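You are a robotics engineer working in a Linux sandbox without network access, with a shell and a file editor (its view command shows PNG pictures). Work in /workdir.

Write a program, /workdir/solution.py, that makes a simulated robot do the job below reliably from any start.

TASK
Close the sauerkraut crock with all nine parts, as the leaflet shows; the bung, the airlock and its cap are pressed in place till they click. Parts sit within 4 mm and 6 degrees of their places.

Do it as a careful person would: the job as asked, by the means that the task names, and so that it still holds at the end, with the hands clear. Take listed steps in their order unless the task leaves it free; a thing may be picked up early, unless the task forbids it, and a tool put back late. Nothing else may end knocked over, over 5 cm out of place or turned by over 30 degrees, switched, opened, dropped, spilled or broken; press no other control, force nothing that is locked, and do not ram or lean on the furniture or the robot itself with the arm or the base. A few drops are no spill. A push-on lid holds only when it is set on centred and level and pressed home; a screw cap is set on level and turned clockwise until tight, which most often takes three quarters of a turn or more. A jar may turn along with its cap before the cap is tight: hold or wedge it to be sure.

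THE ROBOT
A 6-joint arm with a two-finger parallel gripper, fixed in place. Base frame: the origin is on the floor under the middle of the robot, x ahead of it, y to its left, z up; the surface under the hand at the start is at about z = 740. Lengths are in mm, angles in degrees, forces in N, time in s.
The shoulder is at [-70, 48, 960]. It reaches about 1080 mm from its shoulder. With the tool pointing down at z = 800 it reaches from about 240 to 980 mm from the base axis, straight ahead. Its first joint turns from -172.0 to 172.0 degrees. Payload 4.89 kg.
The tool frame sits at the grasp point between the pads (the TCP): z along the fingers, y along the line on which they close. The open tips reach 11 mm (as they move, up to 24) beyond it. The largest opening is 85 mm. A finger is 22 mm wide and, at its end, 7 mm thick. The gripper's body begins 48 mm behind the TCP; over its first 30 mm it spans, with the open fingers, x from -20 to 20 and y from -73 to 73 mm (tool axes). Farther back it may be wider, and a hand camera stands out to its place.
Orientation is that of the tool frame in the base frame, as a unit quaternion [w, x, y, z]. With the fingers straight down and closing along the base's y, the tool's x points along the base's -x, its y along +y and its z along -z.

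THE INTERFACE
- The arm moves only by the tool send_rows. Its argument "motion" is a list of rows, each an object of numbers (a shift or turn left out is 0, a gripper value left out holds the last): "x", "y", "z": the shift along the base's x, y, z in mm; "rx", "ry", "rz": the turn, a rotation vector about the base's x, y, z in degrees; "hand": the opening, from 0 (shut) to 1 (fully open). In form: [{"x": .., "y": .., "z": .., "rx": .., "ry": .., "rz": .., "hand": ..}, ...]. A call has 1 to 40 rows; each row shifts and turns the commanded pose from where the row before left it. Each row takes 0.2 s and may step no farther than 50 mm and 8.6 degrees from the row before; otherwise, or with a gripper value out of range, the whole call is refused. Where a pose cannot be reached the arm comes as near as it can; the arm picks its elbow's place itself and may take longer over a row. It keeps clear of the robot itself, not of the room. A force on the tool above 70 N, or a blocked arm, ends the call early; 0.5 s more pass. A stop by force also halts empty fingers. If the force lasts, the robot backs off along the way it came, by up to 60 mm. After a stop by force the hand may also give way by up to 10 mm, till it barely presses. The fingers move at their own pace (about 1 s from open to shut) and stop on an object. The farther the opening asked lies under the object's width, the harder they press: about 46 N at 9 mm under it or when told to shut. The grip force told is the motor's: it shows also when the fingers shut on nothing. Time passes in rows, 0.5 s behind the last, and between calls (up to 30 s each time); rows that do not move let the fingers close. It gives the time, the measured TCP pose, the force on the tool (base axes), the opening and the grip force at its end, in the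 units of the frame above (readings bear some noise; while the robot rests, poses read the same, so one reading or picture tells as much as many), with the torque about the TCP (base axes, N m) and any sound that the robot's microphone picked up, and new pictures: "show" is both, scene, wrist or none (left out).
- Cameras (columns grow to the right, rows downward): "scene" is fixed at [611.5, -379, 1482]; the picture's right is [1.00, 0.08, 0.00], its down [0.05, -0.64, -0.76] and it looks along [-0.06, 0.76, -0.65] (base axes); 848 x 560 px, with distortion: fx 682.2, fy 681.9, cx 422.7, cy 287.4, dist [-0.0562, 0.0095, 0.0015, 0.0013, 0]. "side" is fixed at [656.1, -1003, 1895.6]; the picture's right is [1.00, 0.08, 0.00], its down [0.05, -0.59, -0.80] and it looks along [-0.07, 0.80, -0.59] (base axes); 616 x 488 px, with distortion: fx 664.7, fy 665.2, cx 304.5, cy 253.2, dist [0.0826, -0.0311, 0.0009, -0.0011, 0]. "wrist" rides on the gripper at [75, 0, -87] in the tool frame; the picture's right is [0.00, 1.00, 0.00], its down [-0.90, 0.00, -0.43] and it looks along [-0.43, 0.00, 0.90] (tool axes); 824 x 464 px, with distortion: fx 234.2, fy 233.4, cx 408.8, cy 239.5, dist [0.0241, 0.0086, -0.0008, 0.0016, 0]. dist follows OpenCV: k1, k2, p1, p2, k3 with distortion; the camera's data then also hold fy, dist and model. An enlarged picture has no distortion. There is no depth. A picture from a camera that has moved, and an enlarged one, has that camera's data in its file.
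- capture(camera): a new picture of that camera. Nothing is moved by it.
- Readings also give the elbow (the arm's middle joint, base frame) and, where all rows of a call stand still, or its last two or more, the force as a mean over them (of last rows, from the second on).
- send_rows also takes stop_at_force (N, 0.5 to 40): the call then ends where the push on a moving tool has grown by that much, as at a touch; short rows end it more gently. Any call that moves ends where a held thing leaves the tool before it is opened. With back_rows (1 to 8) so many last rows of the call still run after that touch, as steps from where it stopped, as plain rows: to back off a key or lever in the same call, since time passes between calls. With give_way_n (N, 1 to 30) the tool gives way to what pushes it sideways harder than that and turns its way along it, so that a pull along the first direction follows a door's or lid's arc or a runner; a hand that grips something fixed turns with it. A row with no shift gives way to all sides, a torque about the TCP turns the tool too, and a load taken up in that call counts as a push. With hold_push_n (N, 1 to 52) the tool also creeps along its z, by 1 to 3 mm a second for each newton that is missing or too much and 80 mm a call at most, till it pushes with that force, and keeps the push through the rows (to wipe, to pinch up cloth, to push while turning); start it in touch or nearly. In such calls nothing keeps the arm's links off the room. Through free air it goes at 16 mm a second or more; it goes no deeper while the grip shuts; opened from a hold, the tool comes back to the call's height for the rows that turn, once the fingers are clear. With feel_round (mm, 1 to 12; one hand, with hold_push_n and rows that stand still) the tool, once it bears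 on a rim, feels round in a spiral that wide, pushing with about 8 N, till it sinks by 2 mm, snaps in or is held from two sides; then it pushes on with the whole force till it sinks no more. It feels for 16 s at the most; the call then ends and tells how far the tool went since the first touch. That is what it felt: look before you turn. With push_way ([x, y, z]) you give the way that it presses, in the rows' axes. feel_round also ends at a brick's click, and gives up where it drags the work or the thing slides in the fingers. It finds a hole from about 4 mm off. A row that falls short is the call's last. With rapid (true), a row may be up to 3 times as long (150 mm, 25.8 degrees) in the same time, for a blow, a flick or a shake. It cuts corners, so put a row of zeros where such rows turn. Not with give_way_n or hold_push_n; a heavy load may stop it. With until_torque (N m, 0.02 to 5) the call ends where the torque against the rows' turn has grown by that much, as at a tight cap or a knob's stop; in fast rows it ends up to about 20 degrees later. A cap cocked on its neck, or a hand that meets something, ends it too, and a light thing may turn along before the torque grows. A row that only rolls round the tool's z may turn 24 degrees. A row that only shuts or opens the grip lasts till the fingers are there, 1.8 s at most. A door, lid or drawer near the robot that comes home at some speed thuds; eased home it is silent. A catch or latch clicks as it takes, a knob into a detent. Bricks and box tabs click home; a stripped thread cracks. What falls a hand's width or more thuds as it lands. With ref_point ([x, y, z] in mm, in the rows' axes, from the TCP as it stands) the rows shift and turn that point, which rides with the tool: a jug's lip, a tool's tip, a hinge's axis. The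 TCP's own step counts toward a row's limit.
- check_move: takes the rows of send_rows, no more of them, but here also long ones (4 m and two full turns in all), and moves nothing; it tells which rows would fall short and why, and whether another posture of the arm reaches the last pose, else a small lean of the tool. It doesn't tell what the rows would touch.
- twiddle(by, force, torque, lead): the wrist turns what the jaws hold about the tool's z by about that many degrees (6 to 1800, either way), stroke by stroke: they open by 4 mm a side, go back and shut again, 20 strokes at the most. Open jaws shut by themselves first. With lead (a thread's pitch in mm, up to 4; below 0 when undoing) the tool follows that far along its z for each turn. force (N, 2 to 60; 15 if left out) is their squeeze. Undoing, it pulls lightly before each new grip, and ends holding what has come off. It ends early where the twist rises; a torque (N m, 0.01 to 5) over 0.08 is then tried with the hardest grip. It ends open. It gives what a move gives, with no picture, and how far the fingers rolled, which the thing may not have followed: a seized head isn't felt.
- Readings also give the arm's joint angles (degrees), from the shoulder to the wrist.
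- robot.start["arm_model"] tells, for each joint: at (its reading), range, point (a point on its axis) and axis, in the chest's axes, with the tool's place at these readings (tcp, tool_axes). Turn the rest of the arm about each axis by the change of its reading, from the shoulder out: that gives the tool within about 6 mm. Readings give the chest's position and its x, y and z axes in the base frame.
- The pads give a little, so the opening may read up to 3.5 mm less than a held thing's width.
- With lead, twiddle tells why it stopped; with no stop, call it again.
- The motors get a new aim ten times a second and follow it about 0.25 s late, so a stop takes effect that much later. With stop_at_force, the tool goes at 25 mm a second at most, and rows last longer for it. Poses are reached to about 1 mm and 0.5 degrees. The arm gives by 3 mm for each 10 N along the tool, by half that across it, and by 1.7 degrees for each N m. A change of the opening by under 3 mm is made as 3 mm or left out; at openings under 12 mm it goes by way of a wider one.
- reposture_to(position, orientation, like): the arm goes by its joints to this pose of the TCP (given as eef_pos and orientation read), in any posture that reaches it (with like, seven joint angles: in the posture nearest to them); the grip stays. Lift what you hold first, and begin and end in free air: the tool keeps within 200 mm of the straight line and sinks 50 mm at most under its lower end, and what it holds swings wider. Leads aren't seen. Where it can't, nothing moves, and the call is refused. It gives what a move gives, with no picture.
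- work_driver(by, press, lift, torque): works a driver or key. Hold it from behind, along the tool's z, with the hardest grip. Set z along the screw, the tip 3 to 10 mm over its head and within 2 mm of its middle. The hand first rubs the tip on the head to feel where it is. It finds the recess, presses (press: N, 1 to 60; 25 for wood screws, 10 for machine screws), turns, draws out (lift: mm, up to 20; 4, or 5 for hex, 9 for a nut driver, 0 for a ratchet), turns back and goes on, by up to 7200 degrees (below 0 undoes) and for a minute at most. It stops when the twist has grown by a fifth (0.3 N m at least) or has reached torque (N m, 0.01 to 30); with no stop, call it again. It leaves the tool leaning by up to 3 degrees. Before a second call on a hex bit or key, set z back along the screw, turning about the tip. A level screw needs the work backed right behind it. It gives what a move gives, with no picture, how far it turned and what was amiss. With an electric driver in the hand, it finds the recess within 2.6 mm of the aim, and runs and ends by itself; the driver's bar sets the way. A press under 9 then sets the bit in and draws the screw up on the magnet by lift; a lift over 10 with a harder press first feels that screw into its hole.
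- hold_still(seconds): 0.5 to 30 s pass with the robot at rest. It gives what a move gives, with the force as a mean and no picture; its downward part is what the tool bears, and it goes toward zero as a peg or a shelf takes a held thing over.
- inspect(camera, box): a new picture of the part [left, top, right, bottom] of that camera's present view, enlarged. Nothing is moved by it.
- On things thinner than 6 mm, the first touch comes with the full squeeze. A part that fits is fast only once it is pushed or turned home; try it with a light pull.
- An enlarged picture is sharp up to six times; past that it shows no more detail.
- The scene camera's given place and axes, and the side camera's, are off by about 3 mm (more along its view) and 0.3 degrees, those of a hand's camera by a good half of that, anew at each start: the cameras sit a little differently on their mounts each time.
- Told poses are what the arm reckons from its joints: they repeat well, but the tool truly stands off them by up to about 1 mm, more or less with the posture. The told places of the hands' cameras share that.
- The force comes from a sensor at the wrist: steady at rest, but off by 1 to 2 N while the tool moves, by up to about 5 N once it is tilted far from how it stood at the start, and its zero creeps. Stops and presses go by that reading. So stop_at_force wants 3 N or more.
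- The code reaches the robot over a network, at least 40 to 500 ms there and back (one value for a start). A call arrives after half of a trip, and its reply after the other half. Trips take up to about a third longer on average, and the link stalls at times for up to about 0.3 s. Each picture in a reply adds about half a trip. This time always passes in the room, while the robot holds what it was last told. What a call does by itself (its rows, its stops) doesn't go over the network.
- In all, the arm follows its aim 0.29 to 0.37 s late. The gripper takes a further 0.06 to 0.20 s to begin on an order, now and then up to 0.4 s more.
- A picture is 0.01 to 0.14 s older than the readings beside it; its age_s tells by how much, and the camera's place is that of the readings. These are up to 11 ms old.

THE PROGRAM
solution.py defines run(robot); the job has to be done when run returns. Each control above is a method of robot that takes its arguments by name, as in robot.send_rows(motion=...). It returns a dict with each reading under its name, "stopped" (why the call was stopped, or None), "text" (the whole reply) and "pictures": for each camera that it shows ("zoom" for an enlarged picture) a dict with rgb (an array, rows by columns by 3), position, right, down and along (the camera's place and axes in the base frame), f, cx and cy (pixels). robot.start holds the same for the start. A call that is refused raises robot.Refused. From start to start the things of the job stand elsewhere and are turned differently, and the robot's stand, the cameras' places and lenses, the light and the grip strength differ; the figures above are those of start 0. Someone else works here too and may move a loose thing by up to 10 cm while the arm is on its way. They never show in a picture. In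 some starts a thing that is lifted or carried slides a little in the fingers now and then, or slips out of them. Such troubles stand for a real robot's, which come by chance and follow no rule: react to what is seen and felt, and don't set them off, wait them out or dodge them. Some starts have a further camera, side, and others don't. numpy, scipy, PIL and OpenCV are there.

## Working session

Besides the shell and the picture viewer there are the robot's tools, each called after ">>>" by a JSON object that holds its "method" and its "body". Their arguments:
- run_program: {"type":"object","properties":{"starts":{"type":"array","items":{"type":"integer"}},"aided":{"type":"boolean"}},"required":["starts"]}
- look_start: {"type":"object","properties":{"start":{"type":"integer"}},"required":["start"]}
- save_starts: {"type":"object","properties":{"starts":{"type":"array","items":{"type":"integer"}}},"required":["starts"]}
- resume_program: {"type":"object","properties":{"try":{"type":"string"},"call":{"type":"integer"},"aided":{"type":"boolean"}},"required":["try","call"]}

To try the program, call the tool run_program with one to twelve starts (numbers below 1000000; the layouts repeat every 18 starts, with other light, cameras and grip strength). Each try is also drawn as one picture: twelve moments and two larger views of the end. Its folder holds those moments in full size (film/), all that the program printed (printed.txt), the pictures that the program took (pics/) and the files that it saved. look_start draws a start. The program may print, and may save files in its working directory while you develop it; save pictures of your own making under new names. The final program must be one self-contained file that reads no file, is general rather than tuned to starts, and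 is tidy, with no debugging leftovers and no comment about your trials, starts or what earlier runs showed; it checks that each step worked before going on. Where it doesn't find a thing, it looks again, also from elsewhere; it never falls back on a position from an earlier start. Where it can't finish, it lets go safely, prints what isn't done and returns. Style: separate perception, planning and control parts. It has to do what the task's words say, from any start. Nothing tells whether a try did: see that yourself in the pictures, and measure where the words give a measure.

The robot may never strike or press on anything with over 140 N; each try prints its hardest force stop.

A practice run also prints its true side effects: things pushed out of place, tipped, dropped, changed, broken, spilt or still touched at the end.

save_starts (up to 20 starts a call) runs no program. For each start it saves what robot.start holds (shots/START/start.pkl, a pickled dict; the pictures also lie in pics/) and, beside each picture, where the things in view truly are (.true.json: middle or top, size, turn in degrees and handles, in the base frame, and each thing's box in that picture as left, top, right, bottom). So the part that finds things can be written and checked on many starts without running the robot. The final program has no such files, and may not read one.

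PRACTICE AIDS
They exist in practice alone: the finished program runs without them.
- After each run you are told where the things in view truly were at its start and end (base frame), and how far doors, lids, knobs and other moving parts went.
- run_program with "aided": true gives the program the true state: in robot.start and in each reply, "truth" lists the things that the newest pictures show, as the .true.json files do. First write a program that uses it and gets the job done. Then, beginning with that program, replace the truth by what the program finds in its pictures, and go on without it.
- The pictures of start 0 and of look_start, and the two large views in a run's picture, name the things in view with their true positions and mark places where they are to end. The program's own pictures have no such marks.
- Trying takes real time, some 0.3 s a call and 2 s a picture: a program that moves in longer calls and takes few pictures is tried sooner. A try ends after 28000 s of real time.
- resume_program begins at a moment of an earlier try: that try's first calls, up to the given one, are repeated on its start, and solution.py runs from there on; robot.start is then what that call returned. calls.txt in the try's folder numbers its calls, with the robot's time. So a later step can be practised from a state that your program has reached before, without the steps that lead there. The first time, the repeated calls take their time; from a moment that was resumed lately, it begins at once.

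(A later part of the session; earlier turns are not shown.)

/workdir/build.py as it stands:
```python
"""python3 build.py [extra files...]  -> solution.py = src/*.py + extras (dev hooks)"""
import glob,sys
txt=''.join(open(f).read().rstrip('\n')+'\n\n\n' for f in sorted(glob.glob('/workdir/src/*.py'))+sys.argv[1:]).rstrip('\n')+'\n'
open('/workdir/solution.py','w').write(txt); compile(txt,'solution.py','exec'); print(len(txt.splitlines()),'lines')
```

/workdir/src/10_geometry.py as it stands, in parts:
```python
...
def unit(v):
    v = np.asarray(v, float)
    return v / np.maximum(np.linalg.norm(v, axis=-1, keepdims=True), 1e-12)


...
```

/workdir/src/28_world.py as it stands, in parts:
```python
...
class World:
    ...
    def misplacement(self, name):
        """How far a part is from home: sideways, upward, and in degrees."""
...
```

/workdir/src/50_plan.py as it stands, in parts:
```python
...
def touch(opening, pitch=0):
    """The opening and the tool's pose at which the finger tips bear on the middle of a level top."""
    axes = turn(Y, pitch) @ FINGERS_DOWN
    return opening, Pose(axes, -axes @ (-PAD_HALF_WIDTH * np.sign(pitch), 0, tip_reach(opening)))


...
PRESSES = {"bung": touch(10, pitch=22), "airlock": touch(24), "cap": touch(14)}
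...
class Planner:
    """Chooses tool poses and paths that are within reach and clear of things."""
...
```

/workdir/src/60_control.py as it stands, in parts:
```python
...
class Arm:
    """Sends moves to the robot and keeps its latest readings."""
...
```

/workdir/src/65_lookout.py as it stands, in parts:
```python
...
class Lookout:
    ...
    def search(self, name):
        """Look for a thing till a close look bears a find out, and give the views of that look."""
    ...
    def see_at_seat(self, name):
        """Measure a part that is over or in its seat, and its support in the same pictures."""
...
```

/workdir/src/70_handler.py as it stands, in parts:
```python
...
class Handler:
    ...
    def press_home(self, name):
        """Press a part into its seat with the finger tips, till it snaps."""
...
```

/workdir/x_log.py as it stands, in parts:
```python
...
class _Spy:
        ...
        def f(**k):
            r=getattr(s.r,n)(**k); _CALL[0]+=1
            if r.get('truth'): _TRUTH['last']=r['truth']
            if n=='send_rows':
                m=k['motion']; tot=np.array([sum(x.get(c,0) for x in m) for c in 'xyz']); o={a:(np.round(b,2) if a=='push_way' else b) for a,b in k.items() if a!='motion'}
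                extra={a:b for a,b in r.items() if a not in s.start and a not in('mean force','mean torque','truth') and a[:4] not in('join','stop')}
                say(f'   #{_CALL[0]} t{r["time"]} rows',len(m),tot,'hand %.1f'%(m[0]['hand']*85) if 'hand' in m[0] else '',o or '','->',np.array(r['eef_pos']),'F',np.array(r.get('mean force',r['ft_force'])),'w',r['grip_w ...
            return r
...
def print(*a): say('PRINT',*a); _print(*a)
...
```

```bash
cd /workdir && grep -o -H "passed its limit at [0-9]* N" runs/*/log.txt runs/*/printed.txt runs/*/calls.txt 2>/dev/null | awk -F'[/:]' '{print $2,$3,$4}' | sed 's/passed its limit at//' | tr '\n' ';' | cut -c1-2500; echo; head -3 runs/051_start151/calls.txt; sed -n 225p runs/051_start151/calls.txt; sed -n 1,400p src/25_robot.py | head -140
```

```text
013_start15 log.txt  72 N;013_start15 log.txt  72 N;013_start15 log.txt  72 N;013_start15 log.txt  72 N;015_start26 log.txt  70 N;018_start39 log.txt  70 N;018_start40 log.txt  70 N;022_start59 log.txt  70 N;022_start60 log.txt  70 N;024_start47 log.txt  70 N;025_start61 log.txt  70 N;025_start63 log.txt  70 N;027_start71 log.txt  70 N;027_start79 log.txt  70 N;030_start112 log.txt  70 N;030_start78 log.txt  70 N;031_start86 log.txt  70 N;031_start89 log.txt  70 N;033_start96 log.txt  70 N;034_start38 log.txt  70 N;041_start105 log.txt  70 N;041_start106 log.txt  70 N;041_start109 log.txt  70 N;041_start110 log.txt  70 N;051_start130 log.txt  84 N;051_start138 log.txt  87 N;051_start151 log.txt  99 N;004_start15 printed.txt  103 N;004_start15 printed.txt  103 N;013_start15 printed.txt  72 N;

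1 0.1 s inspect
2 4.4 s send_rows
3 4.5 s inspect
225 400.0 s send_rows
# ======================================================================================
# The robot's own shape and reach
# ======================================================================================

FULL_OPENING = 85.0
PAD_LENGTH, PAD_HALF_WIDTH, PAD_THICKNESS = 37.5, 11.0, 7.0
FINGERS_DOWN = turn(Y, 180)
CAMERA_PLACE = np.array([75.0, 0.0, -87.6])


def tip_reach(opening):
    """How far the finger tips lie beyond the TCP; they swing forward as they close."""
    return float(np.sqrt(57.15 ** 2 - (opening / 2 - 4.9) ** 2) - 32.3)


def pad_boxes(opening):
    half, tip = opening / 2, tip_reach(opening)
    return [box((-PAD_HALF_WIDTH, side * half, tip - PAD_LENGTH), (PAD_HALF_WIDTH, side * (half + PAD_THICKNESS), tip))
            for side in (-1, 1)]


@functools.lru_cache(maxsize=None)
def hand_shape(opening):
    half, tip = opening / 2, tip_reach(opening)
    knuckle = np.array([(half + 1, tip - 38), (half + 15, tip - 38), (half + 31, tip - 47),
                        (63 + 0.25 * half, -63 - 0.4 * half), (60, -78 - 0.4 * half), (7, -84)])
    solids = pad_boxes(opening)
    for side in (-1, 1):
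        solids.append(box((-8, side * (half + 6), tip - 40), (8, side * (half + 13.7), tip - 6.5)))
        outline = cv2.convexHull(np.float32(knuckle * (side, 1)))[:, 0]
        solids.append(Prism(outline, -18, 18, Pose(np.column_stack([Y, Z, X]))))
    solids += [box((-15, -42, -100), (15, 42, -48)), rod((0, 0, -100), (0, 0, -200), 39),
               box((-55, -25, -122), (-30, 25, -83)), box((36, -6, -127), (70, 6, -103))]
    return Shape(solids, round_about_z=False)


@functools.lru_cache(maxsize=None)
def hand_points(opening):
    """Points on the hand, each with the room it needs: little at the tips, more toward the wrist."""
    solids = hand_shape(opening).solids + [box((63, -15, -119), (99, 15, -82))]
    points = np.vstack([solid.surface(5 if i < 2 else 14)[0] for i, solid in enumerate(solids)])
    return points, np.interp(tip_reach(opening) - points[:, 2], (10, 40, 100), (1.0, 3.0, 8.0))


class Kinematics:
    """The arm in its working posture: elbow up, wrist out. Joints are numbered from 0, at the base."""

    def __init__(self, start):
        model = start["arm_model"]
        moving = [i for i, axis in enumerate(model["axis"]) if length(axis) > 0.5]
        points = np.array(model["point"])[moving] + start["chest position"]
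        axes = np.array(model["axis"])[moving]
        self.limits = np.array(model["range"])[moving]
        self.base = points[0]
        self.sideways = (points - self.base) @ axes[1]
        self.upper, self.fore = (length(np.cross(points[i + 1] - points[i], axes[1])) for i in (1, 2))
        self.wrist = -(points[5] - points[4]) @ axes[4]
        self.hand = (np.add(model["tcp"], start["chest position"]) - points[4]) @ axes[5]
        self.barred = []    # joint angles that the robot wouldn't go to

    def joints(self, tool):
        """Joint angles for a tool pose; the arm is taken as stretched where it can't reach that far."""
        x, z = tool.R[:, 0], tool.R[:, 2]
        centre = tool.p - self.hand * z - self.base
        q0 = math.atan2(centre[1], centre[0]) - math.asin(min(1, self.sideways[4] / math.hypot(*centre[:2])))
        out, side = np.array([math.cos(q0), math.sin(q0), 0]), np.array([-math.sin(q0), math.cos(q0), 0])
        q4 = math.acos(min(1, max(-1, z @ side)))
        pitch = math.atan2(-z @ out, -z[2])
        link = math.cos(pitch) * out - math.sin(pitch) * Z
        radial, height = (centre - self.wrist * link) @ out, centre[2] - self.wrist * link[2]
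        bend = (radial ** 2 + height ** 2 - self.upper ** 2 - self.fore ** 2) / (2 * self.upper * self.fore)
        q2 = math.acos(min(1, max(-1, bend)))
        q1 = math.atan2(radial, height) - math.atan2(self.fore * math.sin(q2), self.upper + self.fore * math.cos(q2))
        q5 = math.atan2(tool.R[:, 1] @ link, -x @ link)
        return np.degrees([q0, q1, q2, q1 + q2 - pitch, q4, q5])

    def reaches(self, tool, spare=1.0):
        """Whether the pose lies clear of the joints' ends, the arm's dead points and the forearm."""
        q = self.joints(tool)
        return (np.all((q > self.limits[:, 0] + 6 * spare) & (q < self.limits[:, 1] - 6 * spare))
                and 12 + 10 * spare < q[2] < 140 and abs(q[4] - 90) < 68 - 6 * spare
                and (q[4] < 105 or self._room_at_forearm(tool) > 12 + 10 * spare)
                and (spare < 1 or all(np.abs(q - barred).max() > 12 for barred in self.barred)))

    def _room_at_forearm(self, tool):
        elbow, wrist, radius = self.links(tool)[2]
        offsets, span = tool.apply(hand_points(FULL_OPENING)[0][::3]) - elbow, wrist - elbow
        nearest = np.clip(offsets @ span / (span @ span), 0, 1)[:, None] * span
        return np.linalg.norm(offsets - nearest, axis=1).min() - radius

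    def wrist_angles(self, tool):
        """The tool's attitude as pitch (toward the base), sideways swing and roll."""
        q = self.joints(tool)
        return np.array([q[1] + q[2] - q[3], q[4], q[5]])

    def pose(self, position, angles):
        pitch, swing_angle, roll = angles
        offset = self.sideways[4] + self.hand * math.cos(math.radians(swing_angle))
        away = np.subtract(position, self.base)[:2]
        q0 = bearing(away) - math.degrees(math.asin(np.clip(offset / length(away), -1, 1)))
        return Pose(turn(Z, q0) @ turn(Y, pitch) @ turn(X, 90 - swing_angle) @ turn(Z, -roll) @ FINGERS_DOWN, position)

    def pose_within_reach(self, position, angles):
        """The same, but drawn in toward the base as far as it takes."""
        inward = unit(np.r_[(self.base - position)[:2], 0])
        poses = (self.pose(position + pull * inward, angles) for pull in range(0, 200, 10))
        return next((pose for pose in poses if self.reaches(pose, 0.7)), self.pose(position, angles))

    def links(self, tool):
        """The arm's links as (from, to, radius)."""
        q0, q1, q2, q3 = self.joints(tool)[:4]
        out, side = heading(q0), heading(q0 + 90)

        def direction(angle):
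            return math.cos(math.radians(angle)) * Z + math.sin(math.radians(angle)) * out

        elbow = self.base + self.upper * direction(q1)
        wrist = elbow + self.fore * direction(q1 + q2)
        link, wide = direction(q1 + q2 - q3 + 90), self.sideways[4] * side
        centre = wrist + wide + self.wrist * link
        return [(self.base + wide, elbow + wide, 58), (elbow - 30 * side, elbow + 1.3 * wide, 62), (elbow, wrist, 44),
                (wrist - 30 * side, wrist + wide, 44), (wrist + wide - 35 * link, centre, 44),
                (centre - 35 * tool.axis, centre + 60 * tool.axis, 44)]

    def points(self, tool, opening):
        """Points on the hand and in the arm, each with the room it needs."""
        points, room = hand_points(round(opening))
        links = self.links(tool)[2:]
        return (np.vstack([tool.apply(points)] + [np.linspace(a, b, 8) for a, b, _ in links]),
                np.r_[room, np.repeat(np.add([radius for _, _, radius in links], (34, 34, 15, 15)), 8)])

    def bodies(self, tool, opening):
        """The hand and the arm, as things that hide others."""
        return [Body(hand_shape(round(opening)), tool)] + [
            Body(Shape([rod(a, b, radius)]), Pose()) for a, b, radius in self.links(tool)]
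```

```bash
cd /workdir && cat runs/042_start106/printed.txt | cut -c1-700; grep -n "def experiment" -B22 -A32 runs/042_start106/solution.py | tail -45 | cut -c1-220; cat src/20_shapes.py
```

```text
flat2 mm/40N 0.14 z [-0.2 -0.2 -0.2 -0.2 -0.3 -0.3 -0.3 -0.3] F 42.0 w 7.6 8.0 rot 0.4
pitch30 mm/40N 0.24 z [-0.3 -0.3 -0.4 -0.4 -0.4 -0.5] F 37.0 w 7.6 7.6 rot 0.2
one60 mm/40N -11.79 z [ -0.   -0.8  -1.1  -1.6  -2.   -2.8  -3.4  -4.5  -6.  -21.6 -25.1 -27.5] F 5.0 w 60.9 64.0 rot 0.2
roll20 mm/40N 0.30 z [-1.1 -1.1 -1.2 -1.3 -1.3 -1.3 -1.3] F 36.0 w 0.0 0.0 rot 1.2
corner mm/40N 0.56 z [-1.3 -1.5 -1.5 -1.7 -1.7 -1.8 -1.8] F 41.0 w 0.0 0.0 rot 0.2
roll45 mm/40N 0.13 z [-2.3 -2.3 -2.3 -2.3 -2.4 -2.4] F 40.0 w 0.0 0.0 rot 0.4
roll30 open40 mm/40N -251.15 z [ -2.3  -3.8  -7.   -8.9 -11.2 -15.  -17.6 -19.4 -22.2 -25.2 -27.1 -29.9] F 4.0 w 39.9 42.8 rot 0.5
one75 roll-10 mm/40N -42.24 z [ -0.5  -1.1  -2.2  -2.8  -4.   -5.4 -15.6 -18.4 -21.5 -23.9 -25.9 -27.9] F 6.0 w 75.6 77.9 rot 0.2
2478-    J=_JOB[0]=Job(spy); W=J.world; J.parking=Pose(FINGERS_DOWN,L['start']['eef_pos']); J.arm.snaps=0
2479-    W.fixed={k:_mk(b) for k,b in sn['fixed'].items()}; W.loose={k:_mk(b) for k,b in sn['loose'].items()}; W.seated=list(sn['seated']); W.handled=set(W.seated)
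2480-    W.held=sn['held']; W.grip=sn['grip'] and Grip(Pose(*sn['grip'][0]),sn['grip'][1],1.0,2.0)
2481-    J.eyes.mounts={k:Pose(*m) for k,m in sn['mounts'].items()}; J.eyes.is_calibrated=True
2482-    J.eyes.gains=sn.get('gains',{})
2483-    return J
2484-def go_on(J,names):
2485-    try:
2486-        for n in names: J.install(n)
2487-    except Trouble as t: print('stop',t)
2488-    J.retire()
2489-def run(robot):
2490-    try: experiment(resumed(robot))
2491-    except Exception as e: say(traceback.format_exc()); print('EXC',repr(e))
2492-    finally: say('end cpu',time.process_time()-_T0); pickle.dump(LOG,open('log.pkl','wb'))
2493-
2494-
2495-RESUME=('041_start106',227)
2496-def edge_pose(J,axes,opening,target,which=None):
2497-    pts=np.vstack([p.hull() for i,p in enumerate(pad_boxes(opening)) if which in(None,i)])@axes.T
2498-    low=pts[pts[:,2]<pts[:,2].min()+0.2].mean(axis=0)
2499-    return Pose(axes,target-low)
2500:def experiment(J):
2501-    W,arm=J.world,J.arm; b=W.loose['bung']; top=b.pose.apply(24*Z)
2502-    for tag,pitch,roll,opening,which,off in [('flat2',0,0,8,None,0),('pitch30',30,0,8,None,0),('one60',0,0,60,0,0),('roll20',0,20,0,None,0),('corner',30,15,0,None,9),('roll45',0,45,0,None,0),('roll30 open40',0,30,40
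2503-        opts=[]
2504-        for spin in range(0,360,15):
2505-            axes=turn(Z,spin)@turn(X,roll)@turn(Y,pitch)@FINGERS_DOWN
2506-            opts.append(edge_pose(J,axes,opening,top+off*heading(spin),which))
2507-        obs=W.bodies('bung')
2508-        st=cheapest(J.planner._options(opts,[Z]*len(opts),40,arm.tool,70),lambda o:25-J.planner.room(o.tool,opening,obs))[1]
2509-        say('VARIANT',tag,'room',J.planner.room(st.tool,opening,obs))
2510-        J.mover.go(st.above(45)); arm.set_opening(opening); J.mover.way_out=st.above(45).p
2511-        arm.move([st.above(8)],8,rest=1); arm.settle_at(st.above(8)); un=arm.force
2512-        arm.feel(st.above(-6),4,1); rec=[]
2513-        for i in range(12):
2514-            arm.nudge(-2.5*Z); rec.append((arm.tool.p[2],(arm.force-un)[2],arm.opening,length(rotvec(arm.tool.R@st.tool.R.T))))
2515-            if rec[-1][1]>36: break
2516-        rec=np.array(rec); k=np.polyfit(rec[:,1],rec[:,0],1)[0]
2517-        print(tag,'mm/40N %.2f'%(-40*k),'z',np.round(rec[:,0]-st.tool.p[2],1),'F',np.round(rec[-1,1]),'w',rec[0,2],rec[-1,2],'rot %.1f'%rec[-1,3])
2518-        arm.ease_off(-Z,un); J.mover.back_off()
2519-    J.retire()
# ======================================================================================
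# Shapes of the things
# ======================================================================================

def _crock_handles():
    corners = [(72, -22.5, 70.5), (85.5, -15, 70.5), (85.5, 15, 70.5), (72, 22.5, 70.5)]
    return [rod(np.multiply(a, (side, 1, 1)), np.multiply(b, (side, 1, 1)), 4.8)
            for side in (-1, 1) for a, b in zip(corners, corners[1:])]


def _half_moon(radius, gap):
    start = np.degrees(np.arcsin(gap / radius))
    return [radius * heading(a)[:2] for a in np.linspace(start, 180 - start, 17)]


def _rounded_rectangle(half_length, half_width, radius):
    return [np.multiply((half_length - radius, half_width - radius), np.sign(heading(corner + 45)[:2]))
            + radius * heading(corner + a)[:2] for corner in (0, 90, 180, 270) for a in (0, 30, 60, 90)]


MAT_LENGTH, MAT_WIDTH, MAT_HEIGHT = 840.0, 280.0, 12.0
LEAFLET_WIDTH, LEAFLET_LEAN = 420.0, 27.0
CROCK_BODY = Round([(0, 0), (71.3, 0), (71.3, 90), (80, 90), (80, 103.2), (79.2, 104), (75.3, 104), (74.5, 103.2),
                    (74.5, 100), (64.8, 100), (64, 99.2), (64, 55), (0, 55)], faint=(1, 2, 11))
SHAPES = {
    "crock": Shape([CROCK_BODY] + _crock_handles(), round_about_z=False),
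    "bowl": Shape([CROCK_BODY]),
    "handles": Shape(_crock_handles(), round_about_z=False),
    "plate": Shape([Round([(0, 0), (60.3, 0), (61.5, 1.2), (61.5, 4.8), (60.3, 6), (8, 6), (8, 34), (6, 36),
                           (0, 36)])]),
    "weight": Shape([Prism(_half_moon(59, 12), 2, 16, rounding=2), box((-17.5, 26.6, 13.6), (17.5, 37.9, 34), 2.2)],
                    round_about_z=False),
    "seal": Shape([Round([(65.3, 0.3), (73.5, 0.3), (73.5, 10.2), (72.7, 11), (66.1, 11), (65.3, 10.2)])]),
    "lid": Shape([Round([(10.4, 0), (63.5, 0), (63.5, 7), (77.2, 7), (78, 7.8), (78, 16.2), (77.2, 17), (22, 17),
                         (22, 36.2), (21.2, 37), (11.5, 37), (10.4, 35.9)])]),
    "bung": Shape([Round([(4.7, 0), (8.3, 0), (10, 1.8), (10, 12), (14.2, 12), (15, 12.8), (15, 23.2), (14.2, 24),
                          (5.9, 24), (4.7, 22.8)])]),
    "airlock": Shape([Round([(0, 0), (3.2, 0), (4.2, 1), (4.2, 20), (17.2, 20), (18, 20.8), (18, 68), (15, 68),
                             (15, 24), (4.4, 24), (4.4, 57), (3.2, 58.2), (0, 58.2)])]),
    "float": Shape([Round([(7.5, 0), (9.8, 0), (10.5, 0.7), (10.5, 30.7), (10.5, 33.3), (9.8, 34), (0, 34), (0, 31),
                           (7.5, 31)])]),
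    "cap": Shape([Round([(18.5, 0), (21, 0), (21.5, 0.5), (21.5, 7.5), (21.5, 11.2), (20.7, 12), (0, 12), (0, 7.5),
                         (18.5, 7.5)])]),
    "holder": Shape([Round([(5, 0), (16, 0), (16, 15.2), (15.2, 16), (6, 16), (5, 15)])]),
    "mat": Shape([Prism(_rounded_rectangle(MAT_LENGTH / 2, MAT_WIDTH / 2, 20), 0, MAT_HEIGHT)], round_about_z=False),
    "sheet": Shape([box((-LEAFLET_WIDTH / 2, 0, -0.2), (LEAFLET_WIDTH / 2, 297, 0))], round_about_z=False),
    "leaflet": Shape([Prism([(-5, 0), (190, 0), (140, 268), (130, 268)], -LEAFLET_WIDTH / 2 - 6, LEAFLET_WIDTH / 2 + 6,
                            Pose(np.column_stack([Y, Z, X])))], round_about_z=False),
}
```

```bash
cd /workdir && grep -n "^press_home bung" runs/051_start1*/log.txt && cat > x_e.py <<'E'
import re
CASES=['051_start130','051_start151','051_start138','051_start117']
_resumed=resumed
def resumed(robot):
    global RESUME
    best=None
    for run_ in CASES:
        L=open(f'/workdir/runs/{run_}/log.txt').read()
        call=int(re.search(r'press_home bung \[call (\d+)',L)[1]); t=float(open(f'/workdir/runs/{run_}/calls.txt').read().split('\n')[call-1].split()[1])
        if best is None or abs(t-robot.start['time'])<best[0]: best=(abs(t-robot.start['time']),(run_,call))
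    RESUME=best[1]; return _resumed(robot)
_note=Arm._note; _REC=[]
def _nt(self,reply):
    _note(self,reply); _REC.append((self.tool,self.force,self.stopped,self.snaps,np.array(reply['ft_force'])))
Arm._note=_nt
_nudge=Arm.nudge
Arm.nudge=lambda self,shift,rest=2: _nudge(self,shift,14 if rest==5 else rest)
_opt=Planner._options
Planner._options=lambda self,t,w,h,n,m: _opt(self,t,w,h,n,88 if m==45 else m)
def experiment(J):
    k=int(open('/workdir/cnt').read()); open('/workdir/cnt','w').write(str(k+1)); VARIANTS=eval(open('/workdir/variants').read()); v=VARIANTS[k%len(VARIANTS)]
    PRESSES['bung']=touch(*v)
    J.handler.press_home('bung'); print(RESUME,v,'snaps',J.arm.snaps)
    i0=next(i for i,r in enumerate(_REC) if r[2] and 'asked' in r[2]); T0,F0=_REC[i0-1][:2]; P0=_REC[i0][0].p; out=[]
    ux=unit(T0.R[:,0]*(1,1,0)); uy=T0.R[:,1]
    for T,F,st,sn,raw in _REC[i0+1:]:
        d=T.p-P0; f=F-F0; out.append('(%.1f %.1f %.1f|%.0f %.0f %.0f)'%(d@ux,d@uy,d[2],f@ux,f@uy,f[2])+(st[:70] if st else ''))
        if sn or f[2]>54: break
    print(' '.join(out[-6:]),len(out))
    J.lookout.see_at_seat('bung'); print(np.round(J.world.misplacement('bung'),1))
E
echo 0 > cnt; echo "[(10,22),(10,68),(10,45)]" > variants; python3 build.py x_log.py x_resume.py x_e.py
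```

```text
runs/051_start114/log.txt:307:press_home bung [call 192, cpu 92]
runs/051_start117/log.txt:306:press_home bung [call 190, cpu 71]
runs/051_start118/log.txt:343:press_home bung [call 219, cpu 108]
runs/051_start126/log.txt:333:press_home bung [call 210, cpu 83]
runs/051_start130/log.txt:310:press_home bung [call 195, cpu 66]
runs/051_start134/log.txt:322:press_home bung [call 204, cpu 94]
runs/051_start138/log.txt:317:press_home bung [call 190, cpu 89]
runs/051_start151/log.txt:336:press_home bung [call 213, cpu 78]
2535 lines
```

>>> {"method": "resume_program", "body": {"try": "051_start130", "call": 195}}

```text
start 130: the program ran to its end; ended at 419 s after 22 calls; force stops 0; side effects: none; picture: runs/052_start130/film.png
truly, at the start (base frame, mm): sauerkraut crock middle [459.0, 271.0, 800.0], turned 58.0 degrees; press plate middle [556.0, 476.0, 770.0], turned 68.0 degrees; half-moon weight middle [375.0, 450.0, 769.0], turned 131.0 degrees; half-moon weight middle [401.0, 720.0, 769.0], turned -45.0 degrees; crock seal middle [307.0, 605.0, 757.0], turned -45.0 degrees; crock lid middle [761.0, 342.0, 770.0], turned 167.0 degrees; airlock float middle [672.0, 214.0, 769.0], turned -109.0 degrees; rubber bung middle [706.0, 33.0, 752.0], turned 41.0 degrees; airlock middle [688.0, 102.0, 770.0], turned -88.0 degrees; airlock cap middle [791.0, 44.0, 758.0], turned 73.0 degrees
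truly, at the end (base frame, mm): sauerkraut crock middle [459.0, 271.0, 800.0], turned 58.0 degrees; press plate middle [457.0, 269.0, 821.0], turned 71.0 degrees; half-moon weight middle [427.0, 288.0, 825.0], turned 59.0 degrees; half-moon weight middle [488.0, 250.0, 827.0], turned -121.0 degrees; crock seal middle [455.0, 267.0, 853.0], turned -93.0 degrees; crock lid middle [454.0, 266.0, 870.0], turned -117.0 degrees; airlock float middle [673.0, 215.0, 769.0], turned -109.0 degrees; rubber bung middle [452.0, 264.0, 889.0], turned 68.0 degrees; airlock middle [676.0, 55.0, 758.0], turned 99.0 degrees; airlock cap middle [791.0, 44.0, 758.0], turned 73.0 degrees; green work board middle [580.0, 396.0, 754.0], turned -45.0 degrees
('051_start130', 195) (10, 22) snaps 1
(-0.5 0.3 -0.4|4 -1 13) (-0.1 0.3 -0.6|3 0 18) (-1.3 0.2 -1.1|2 1 23) (-1.7 0.0 -1.9|1 1 28) (-2.0 0.1 -2.3|1 1 33) (-0.3 0.1 -6.3|2 0 36) 7
[ 0.1 -0.3  0.3]
```

>>> {"method": "resume_program", "body": {"try": "051_start130", "call": 195}}

```text
start 130: the program ran to its end; ended at 414 s after 19 calls; force stops 0; side effects: none; picture: runs/053_start130/film.png
truly, at the start (base frame, mm): sauerkraut crock middle [459.0, 271.0, 800.0], turned 58.0 degrees; press plate middle [556.0, 476.0, 770.0], turned 68.0 degrees; half-moon weight middle [375.0, 450.0, 769.0], turned 131.0 degrees; half-moon weight middle [401.0, 720.0, 769.0], turned -45.0 degrees; crock seal middle [307.0, 605.0, 757.0], turned -45.0 degrees; crock lid middle [761.0, 342.0, 770.0], turned 167.0 degrees; airlock float middle [672.0, 214.0, 769.0], turned -109.0 degrees; rubber bung middle [706.0, 33.0, 752.0], turned 41.0 degrees; airlock middle [688.0, 102.0, 770.0], turned -88.0 degrees;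 airlock cap middle [791.0, 44.0, 758.0], turned 73.0 degrees
truly, at the end (base frame, mm): sauerkraut crock middle [459.0, 271.0, 800.0], turned 58.0 degrees; crock seal middle [455.0, 267.0, 853.0], turned -93.0 degrees; crock lid middle [454.0, 266.0, 870.0], turned -117.0 degrees; airlock float middle [673.0, 215.0, 769.0], turned -109.0 degrees; rubber bung middle [452.0, 264.0, 889.0], turned 68.0 degrees; airlock middle [676.0, 55.0, 758.0], turned 99.0 degrees; airlock cap middle [791.0, 44.0, 758.0], turned 73.0 degrees; green work board middle [580.0, 396.0, 754.0], turned -45.0 degrees
('051_start130', 195) (10, 68) snaps 1
(-0.1 -0.2 -0.2|2 2 7) (0.2 -0.1 -0.7|1 1 16) (0.2 -0.0 -1.3|4 0 22) (0.7 0.1 -2.3|7 -1 28) (1.0 -0.2 -2.8|8 1 31) (-1.2 -0.2 -6.5|7 -0 34) 6
[ 0.1 -0.1  0.1]
```

```bash
cd /workdir && echo 0 > cnt; echo "[(10,22)]" > variants
```

```text
(no output)
```

>>> {"method": "resume_program", "body": {"try": "051_start151", "call": 213}}

```text
start 151: the program ran to its end; ended at 417 s after 19 calls; force stops 0; side effects: none; picture: runs/054_start151/film.png
truly, at the start (base frame, mm): sauerkraut crock middle [446.0, 391.0, 803.0], turned 131.0 degrees; press plate middle [539.0, 567.0, 770.0], turned 69.0 degrees; half-moon weight middle [346.0, 581.0, 769.0], turned 46.0 degrees; half-moon weight middle [331.0, 861.0, 769.0], turned -45.0 degrees; crock seal middle [237.0, 746.0, 757.0], turned -45.0 degrees; crock lid middle [803.0, 421.0, 770.0], turned -70.0 degrees; airlock float middle [605.0, 200.0, 757.0], turned -175.0 degrees; rubber bung middle [631.0, 261.0, 764.0], turned 116.0 degrees; airlock middle [657.0, 355.0, 770.0], turned 150.0 degrees; airlock cap middle [492.0, 221.0, 746.0],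 turned -55.0 degrees; yellow t-shirt middle [889.0, 116.0, 772.0], its own corners (two of the hem, then the upper outer ends) [[948.0, 63.0, 741.0], [891.0, 108.0, 741.0], [924.0, 220.0, 741.0], [874.0, 23.0, 741.0]], the middle of its top edge [846.0, 191.0, 745.0], 20% lying open
truly, at the end (base frame, mm): sauerkraut crock middle [445.0, 390.0, 803.0], turned 131.0 degrees; press plate middle [443.0, 386.0, 824.0], turned 16.0 degrees; half-moon weight middle [466.0, 409.0, 834.0], turned -49.0 degrees; half-moon weight middle [414.0, 362.0, 823.0], turned 131.0 degrees; crock seal middle [439.0, 383.0, 856.0], turned -66.0 degrees; crock lid middle [436.0, 381.0, 872.0], turned -57.0 degrees; airlock float middle [605.0, 200.0, 757.0], turned -175.0 degrees; rubber bung middle [434.0, 379.0, 891.0], turned -119.0 degrees; airlock middle [655.0, 357.0, 770.0], turned 145.0 degrees; airlock cap middle [492.0, 221.0, 746.0], turned -55.0 degrees; green work board middle [509.0, 538.0, 754.0], turned -45.0 degrees
('051_start151', 213) (10, 22) snaps 1
(-0.2 -0.1 -0.2|4 -0 13) (-0.9 -0.2 -0.5|4 -1 17) (-1.7 -0.3 -1.2|2 -0 23) (-2.4 -0.2 -1.7|2 -1 28) (-2.3 -0.1 -1.9|1 -0 33) (-0.6 -0.3 -6.0|2 -0 37) 7
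[ 0.1 -0.4  0.2]
```

>>> {"method": "resume_program", "body": {"try": "051_start138", "call": 190}}

```text
start 138: the program ran to its end; ended at 379 s after 19 calls; force stops 0; side effects: none; picture: runs/055_start138/film.png
truly, at the start (base frame, mm): sauerkraut crock middle [585.0, 293.0, 801.0], turned 116.0 degrees; press plate middle [550.0, 663.0, 770.0], turned -45.0 degrees; half-moon weight middle [463.0, 425.0, 765.0], turned -153.0 degrees; half-moon weight middle [472.0, 791.0, 769.0], turned -45.0 degrees; crock seal middle [301.0, 613.0, 757.0], turned 142.0 degrees; crock lid middle [853.0, 393.0, 770.0], turned -133.0 degrees; airlock float middle [903.0, 95.0, 750.0], turned -134.0 degrees; rubber bung middle [742.0, 122.0, 752.0], turned -132.0 degrees; airlock middle [868.0, 196.0, 770.0], turned -34.0 degrees; airlock cap middle [812.0, 94.0, 754.0], turned -78.0 degrees; green work board middle [650.0, 467.0, 754.0], turned -45.0 degrees
truly, at the end (base frame, mm): sauerkraut crock middle [585.0, 292.0, 801.0], turned 116.0 degrees; press plate middle [583.0, 291.0, 821.0], turned -67.0 degrees; half-moon weight middle [615.0, 305.0, 831.0], turned -65.0 degrees; half-moon weight middle [551.0, 276.0, 822.0], turned 116.0 degrees; crock seal middle [580.0, 287.0, 854.0], turned 156.0 degrees; crock lid middle [578.0, 288.0, 871.0], turned -133.0 degrees; airlock float middle [903.0, 95.0, 750.0], turned -134.0 degrees; rubber bung middle [576.0, 286.0, 889.0], turned -107.0 degrees; airlock middle [869.0, 195.0, 770.0], turned -52.0 degrees; airlock cap middle [812.0, 94.0, 754.0], turned -77.0 degrees; green work board middle [651.0, 467.0, 754.0], turned -45.0 degrees
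('051_start138', 190) (10, 22) snaps 1
(0.0 -0.1 -0.1|1 0 5) (-1.7 0.0 -0.8|-0 1 9) (-2.1 -0.0 -1.3|-3 1 14) (-1.9 -0.0 -1.7|-1 -1 17) (-1.8 -0.2 -2.0|-2 1 24) (0.1 -0.0 -5.7|2 -0 25) 6
[ 0.1 -0.2  0. ]
```

```bash
cd /workdir && python3 - <<'E'
s=open('x_e.py').read()
s=s.replace("Arm.nudge=lambda self,shift,rest=2: _nudge(self,shift,14 if rest==5 else rest)","""def _nd(self,shift,rest=2):
    if rest==5:
        if self.force[2]>12: shift=shift+1.3*Z
        rest=19
    return _nudge(self,shift,rest)
Arm.nudge=_nd""").replace("out[-6:]","out[-8:]")
open('x_e.py','w').write(s)
E
python3 build.py x_log.py x_resume.py x_e.py
```

```text
2540 lines
```

>>> {"method": "resume_program", "body": {"try": "051_start130", "call": 195}}

```text
start 130: the program ran to its end; ended at 450 s after 27 calls; force stops 0; side effects: none; picture: runs/056_start130/film.png
truly, at the start (base frame, mm): sauerkraut crock middle [459.0, 271.0, 800.0], turned 58.0 degrees; press plate middle [556.0, 476.0, 770.0], turned 68.0 degrees; half-moon weight middle [375.0, 450.0, 769.0], turned 131.0 degrees; half-moon weight middle [401.0, 720.0, 769.0], turned -45.0 degrees; crock seal middle [307.0, 605.0, 757.0], turned -45.0 degrees; crock lid middle [761.0, 342.0, 770.0], turned 167.0 degrees; airlock float middle [672.0, 214.0, 769.0], turned -109.0 degrees; rubber bung middle [706.0, 33.0, 752.0], turned 41.0 degrees; airlock middle [688.0, 102.0, 770.0], turned -88.0 degrees; airlock cap middle [791.0, 44.0, 758.0], turned 73.0 degrees
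truly, at the end (base frame, mm): sauerkraut crock middle [459.0, 271.0, 800.0], turned 58.0 degrees; press plate middle [456.0, 268.0, 821.0], turned 71.0 degrees; crock seal middle [455.0, 267.0, 853.0], turned -93.0 degrees; crock lid middle [453.0, 266.0, 870.0], turned -117.0 degrees; airlock float middle [673.0, 215.0, 769.0], turned -109.0 degrees; rubber bung middle [452.0, 264.0, 889.0], turned 68.0 degrees; airlock middle [676.0, 55.0, 758.0], turned 99.0 degrees; airlock cap middle [791.0, 44.0, 758.0], turned 73.0 degrees; green work board middle [580.0, 396.0, 754.0], turned -45.0 degrees
('051_start130', 195) (10, 22) snaps 1
(-1.1 0.3 -0.7|2 0 21) (-1.1 0.4 -0.8|1 -1 23) (-1.1 0.1 -1.1|0 1 25) (-1.9 -0.1 -1.5|1 -0 28) (-1.8 -0.2 -1.7|-0 0 30) (-1.9 -0.2 -2.0|0 1 33) (-1.6 0.0 -2.2|-1 -0 35) (0.3 0.0 -6.0|0 -0 36) 12
[ 0.2 -0.3  0.2]
```

>>> {"method": "resume_program", "body": {"try": "051_start151", "call": 213}}

```text
start 151: the program ran to its end; ended at 452 s after 27 calls; force stops 0; side effects: none; picture: runs/057_start151/film.png
truly, at the start (base frame, mm): sauerkraut crock middle [446.0, 391.0, 803.0], turned 131.0 degrees; press plate middle [539.0, 567.0, 770.0], turned 69.0 degrees; half-moon weight middle [346.0, 581.0, 769.0], turned 46.0 degrees; half-moon weight middle [331.0, 861.0, 769.0], turned -45.0 degrees; crock seal middle [237.0, 746.0, 757.0], turned -45.0 degrees; crock lid middle [803.0, 421.0, 770.0], turned -70.0 degrees; airlock float middle [605.0, 200.0, 757.0], turned -175.0 degrees; rubber bung middle [631.0, 261.0, 764.0], turned 116.0 degrees; airlock middle [657.0, 355.0, 770.0], turned 150.0 degrees; airlock cap middle [492.0, 221.0, 746.0], turned -55.0 degrees; yellow t-shirt middle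 [889.0, 116.0, 772.0], its own corners (two of the hem, then the upper outer ends) [[948.0, 63.0, 741.0], [891.0, 108.0, 741.0], [924.0, 220.0, 741.0], [874.0, 23.0, 741.0]], the middle of its top edge [846.0, 191.0, 745.0], 20% lying open
truly, at the end (base frame, mm): sauerkraut crock middle [445.0, 390.0, 803.0], turned 131.0 degrees; half-moon weight middle [465.0, 408.0, 834.0], turned -49.0 degrees; crock seal middle [438.0, 383.0, 856.0], turned -66.0 degrees; crock lid middle [436.0, 381.0, 872.0], turned -57.0 degrees; airlock float middle [605.0, 200.0, 757.0], turned -175.0 degrees; rubber bung middle [434.0, 379.0, 891.0], turned -119.0 degrees; airlock middle [655.0, 357.0, 770.0], turned 145.0 degrees; airlock cap middle [492.0, 221.0, 746.0], turned -55.0 degrees; green work board middle [509.0, 538.0, 754.0], turned -45.0 degrees
('051_start151', 213) (10, 22) snaps 1
(-1.3 -0.2 -1.1|4 1 20) (-1.3 -0.1 -1.2|3 -0 22) (-1.9 -0.0 -1.5|2 -1 24) (-2.1 -0.1 -1.7|2 -1 26) (-1.8 -0.1 -1.8|0 -0 28) (-1.8 -0.1 -2.0|0 -0 30) (-2.0 0.1 -2.3|2 -2 33) (0.1 -0.0 -6.4|4 -0 32) 12
[ 0.1 -0.4  0.2]
```

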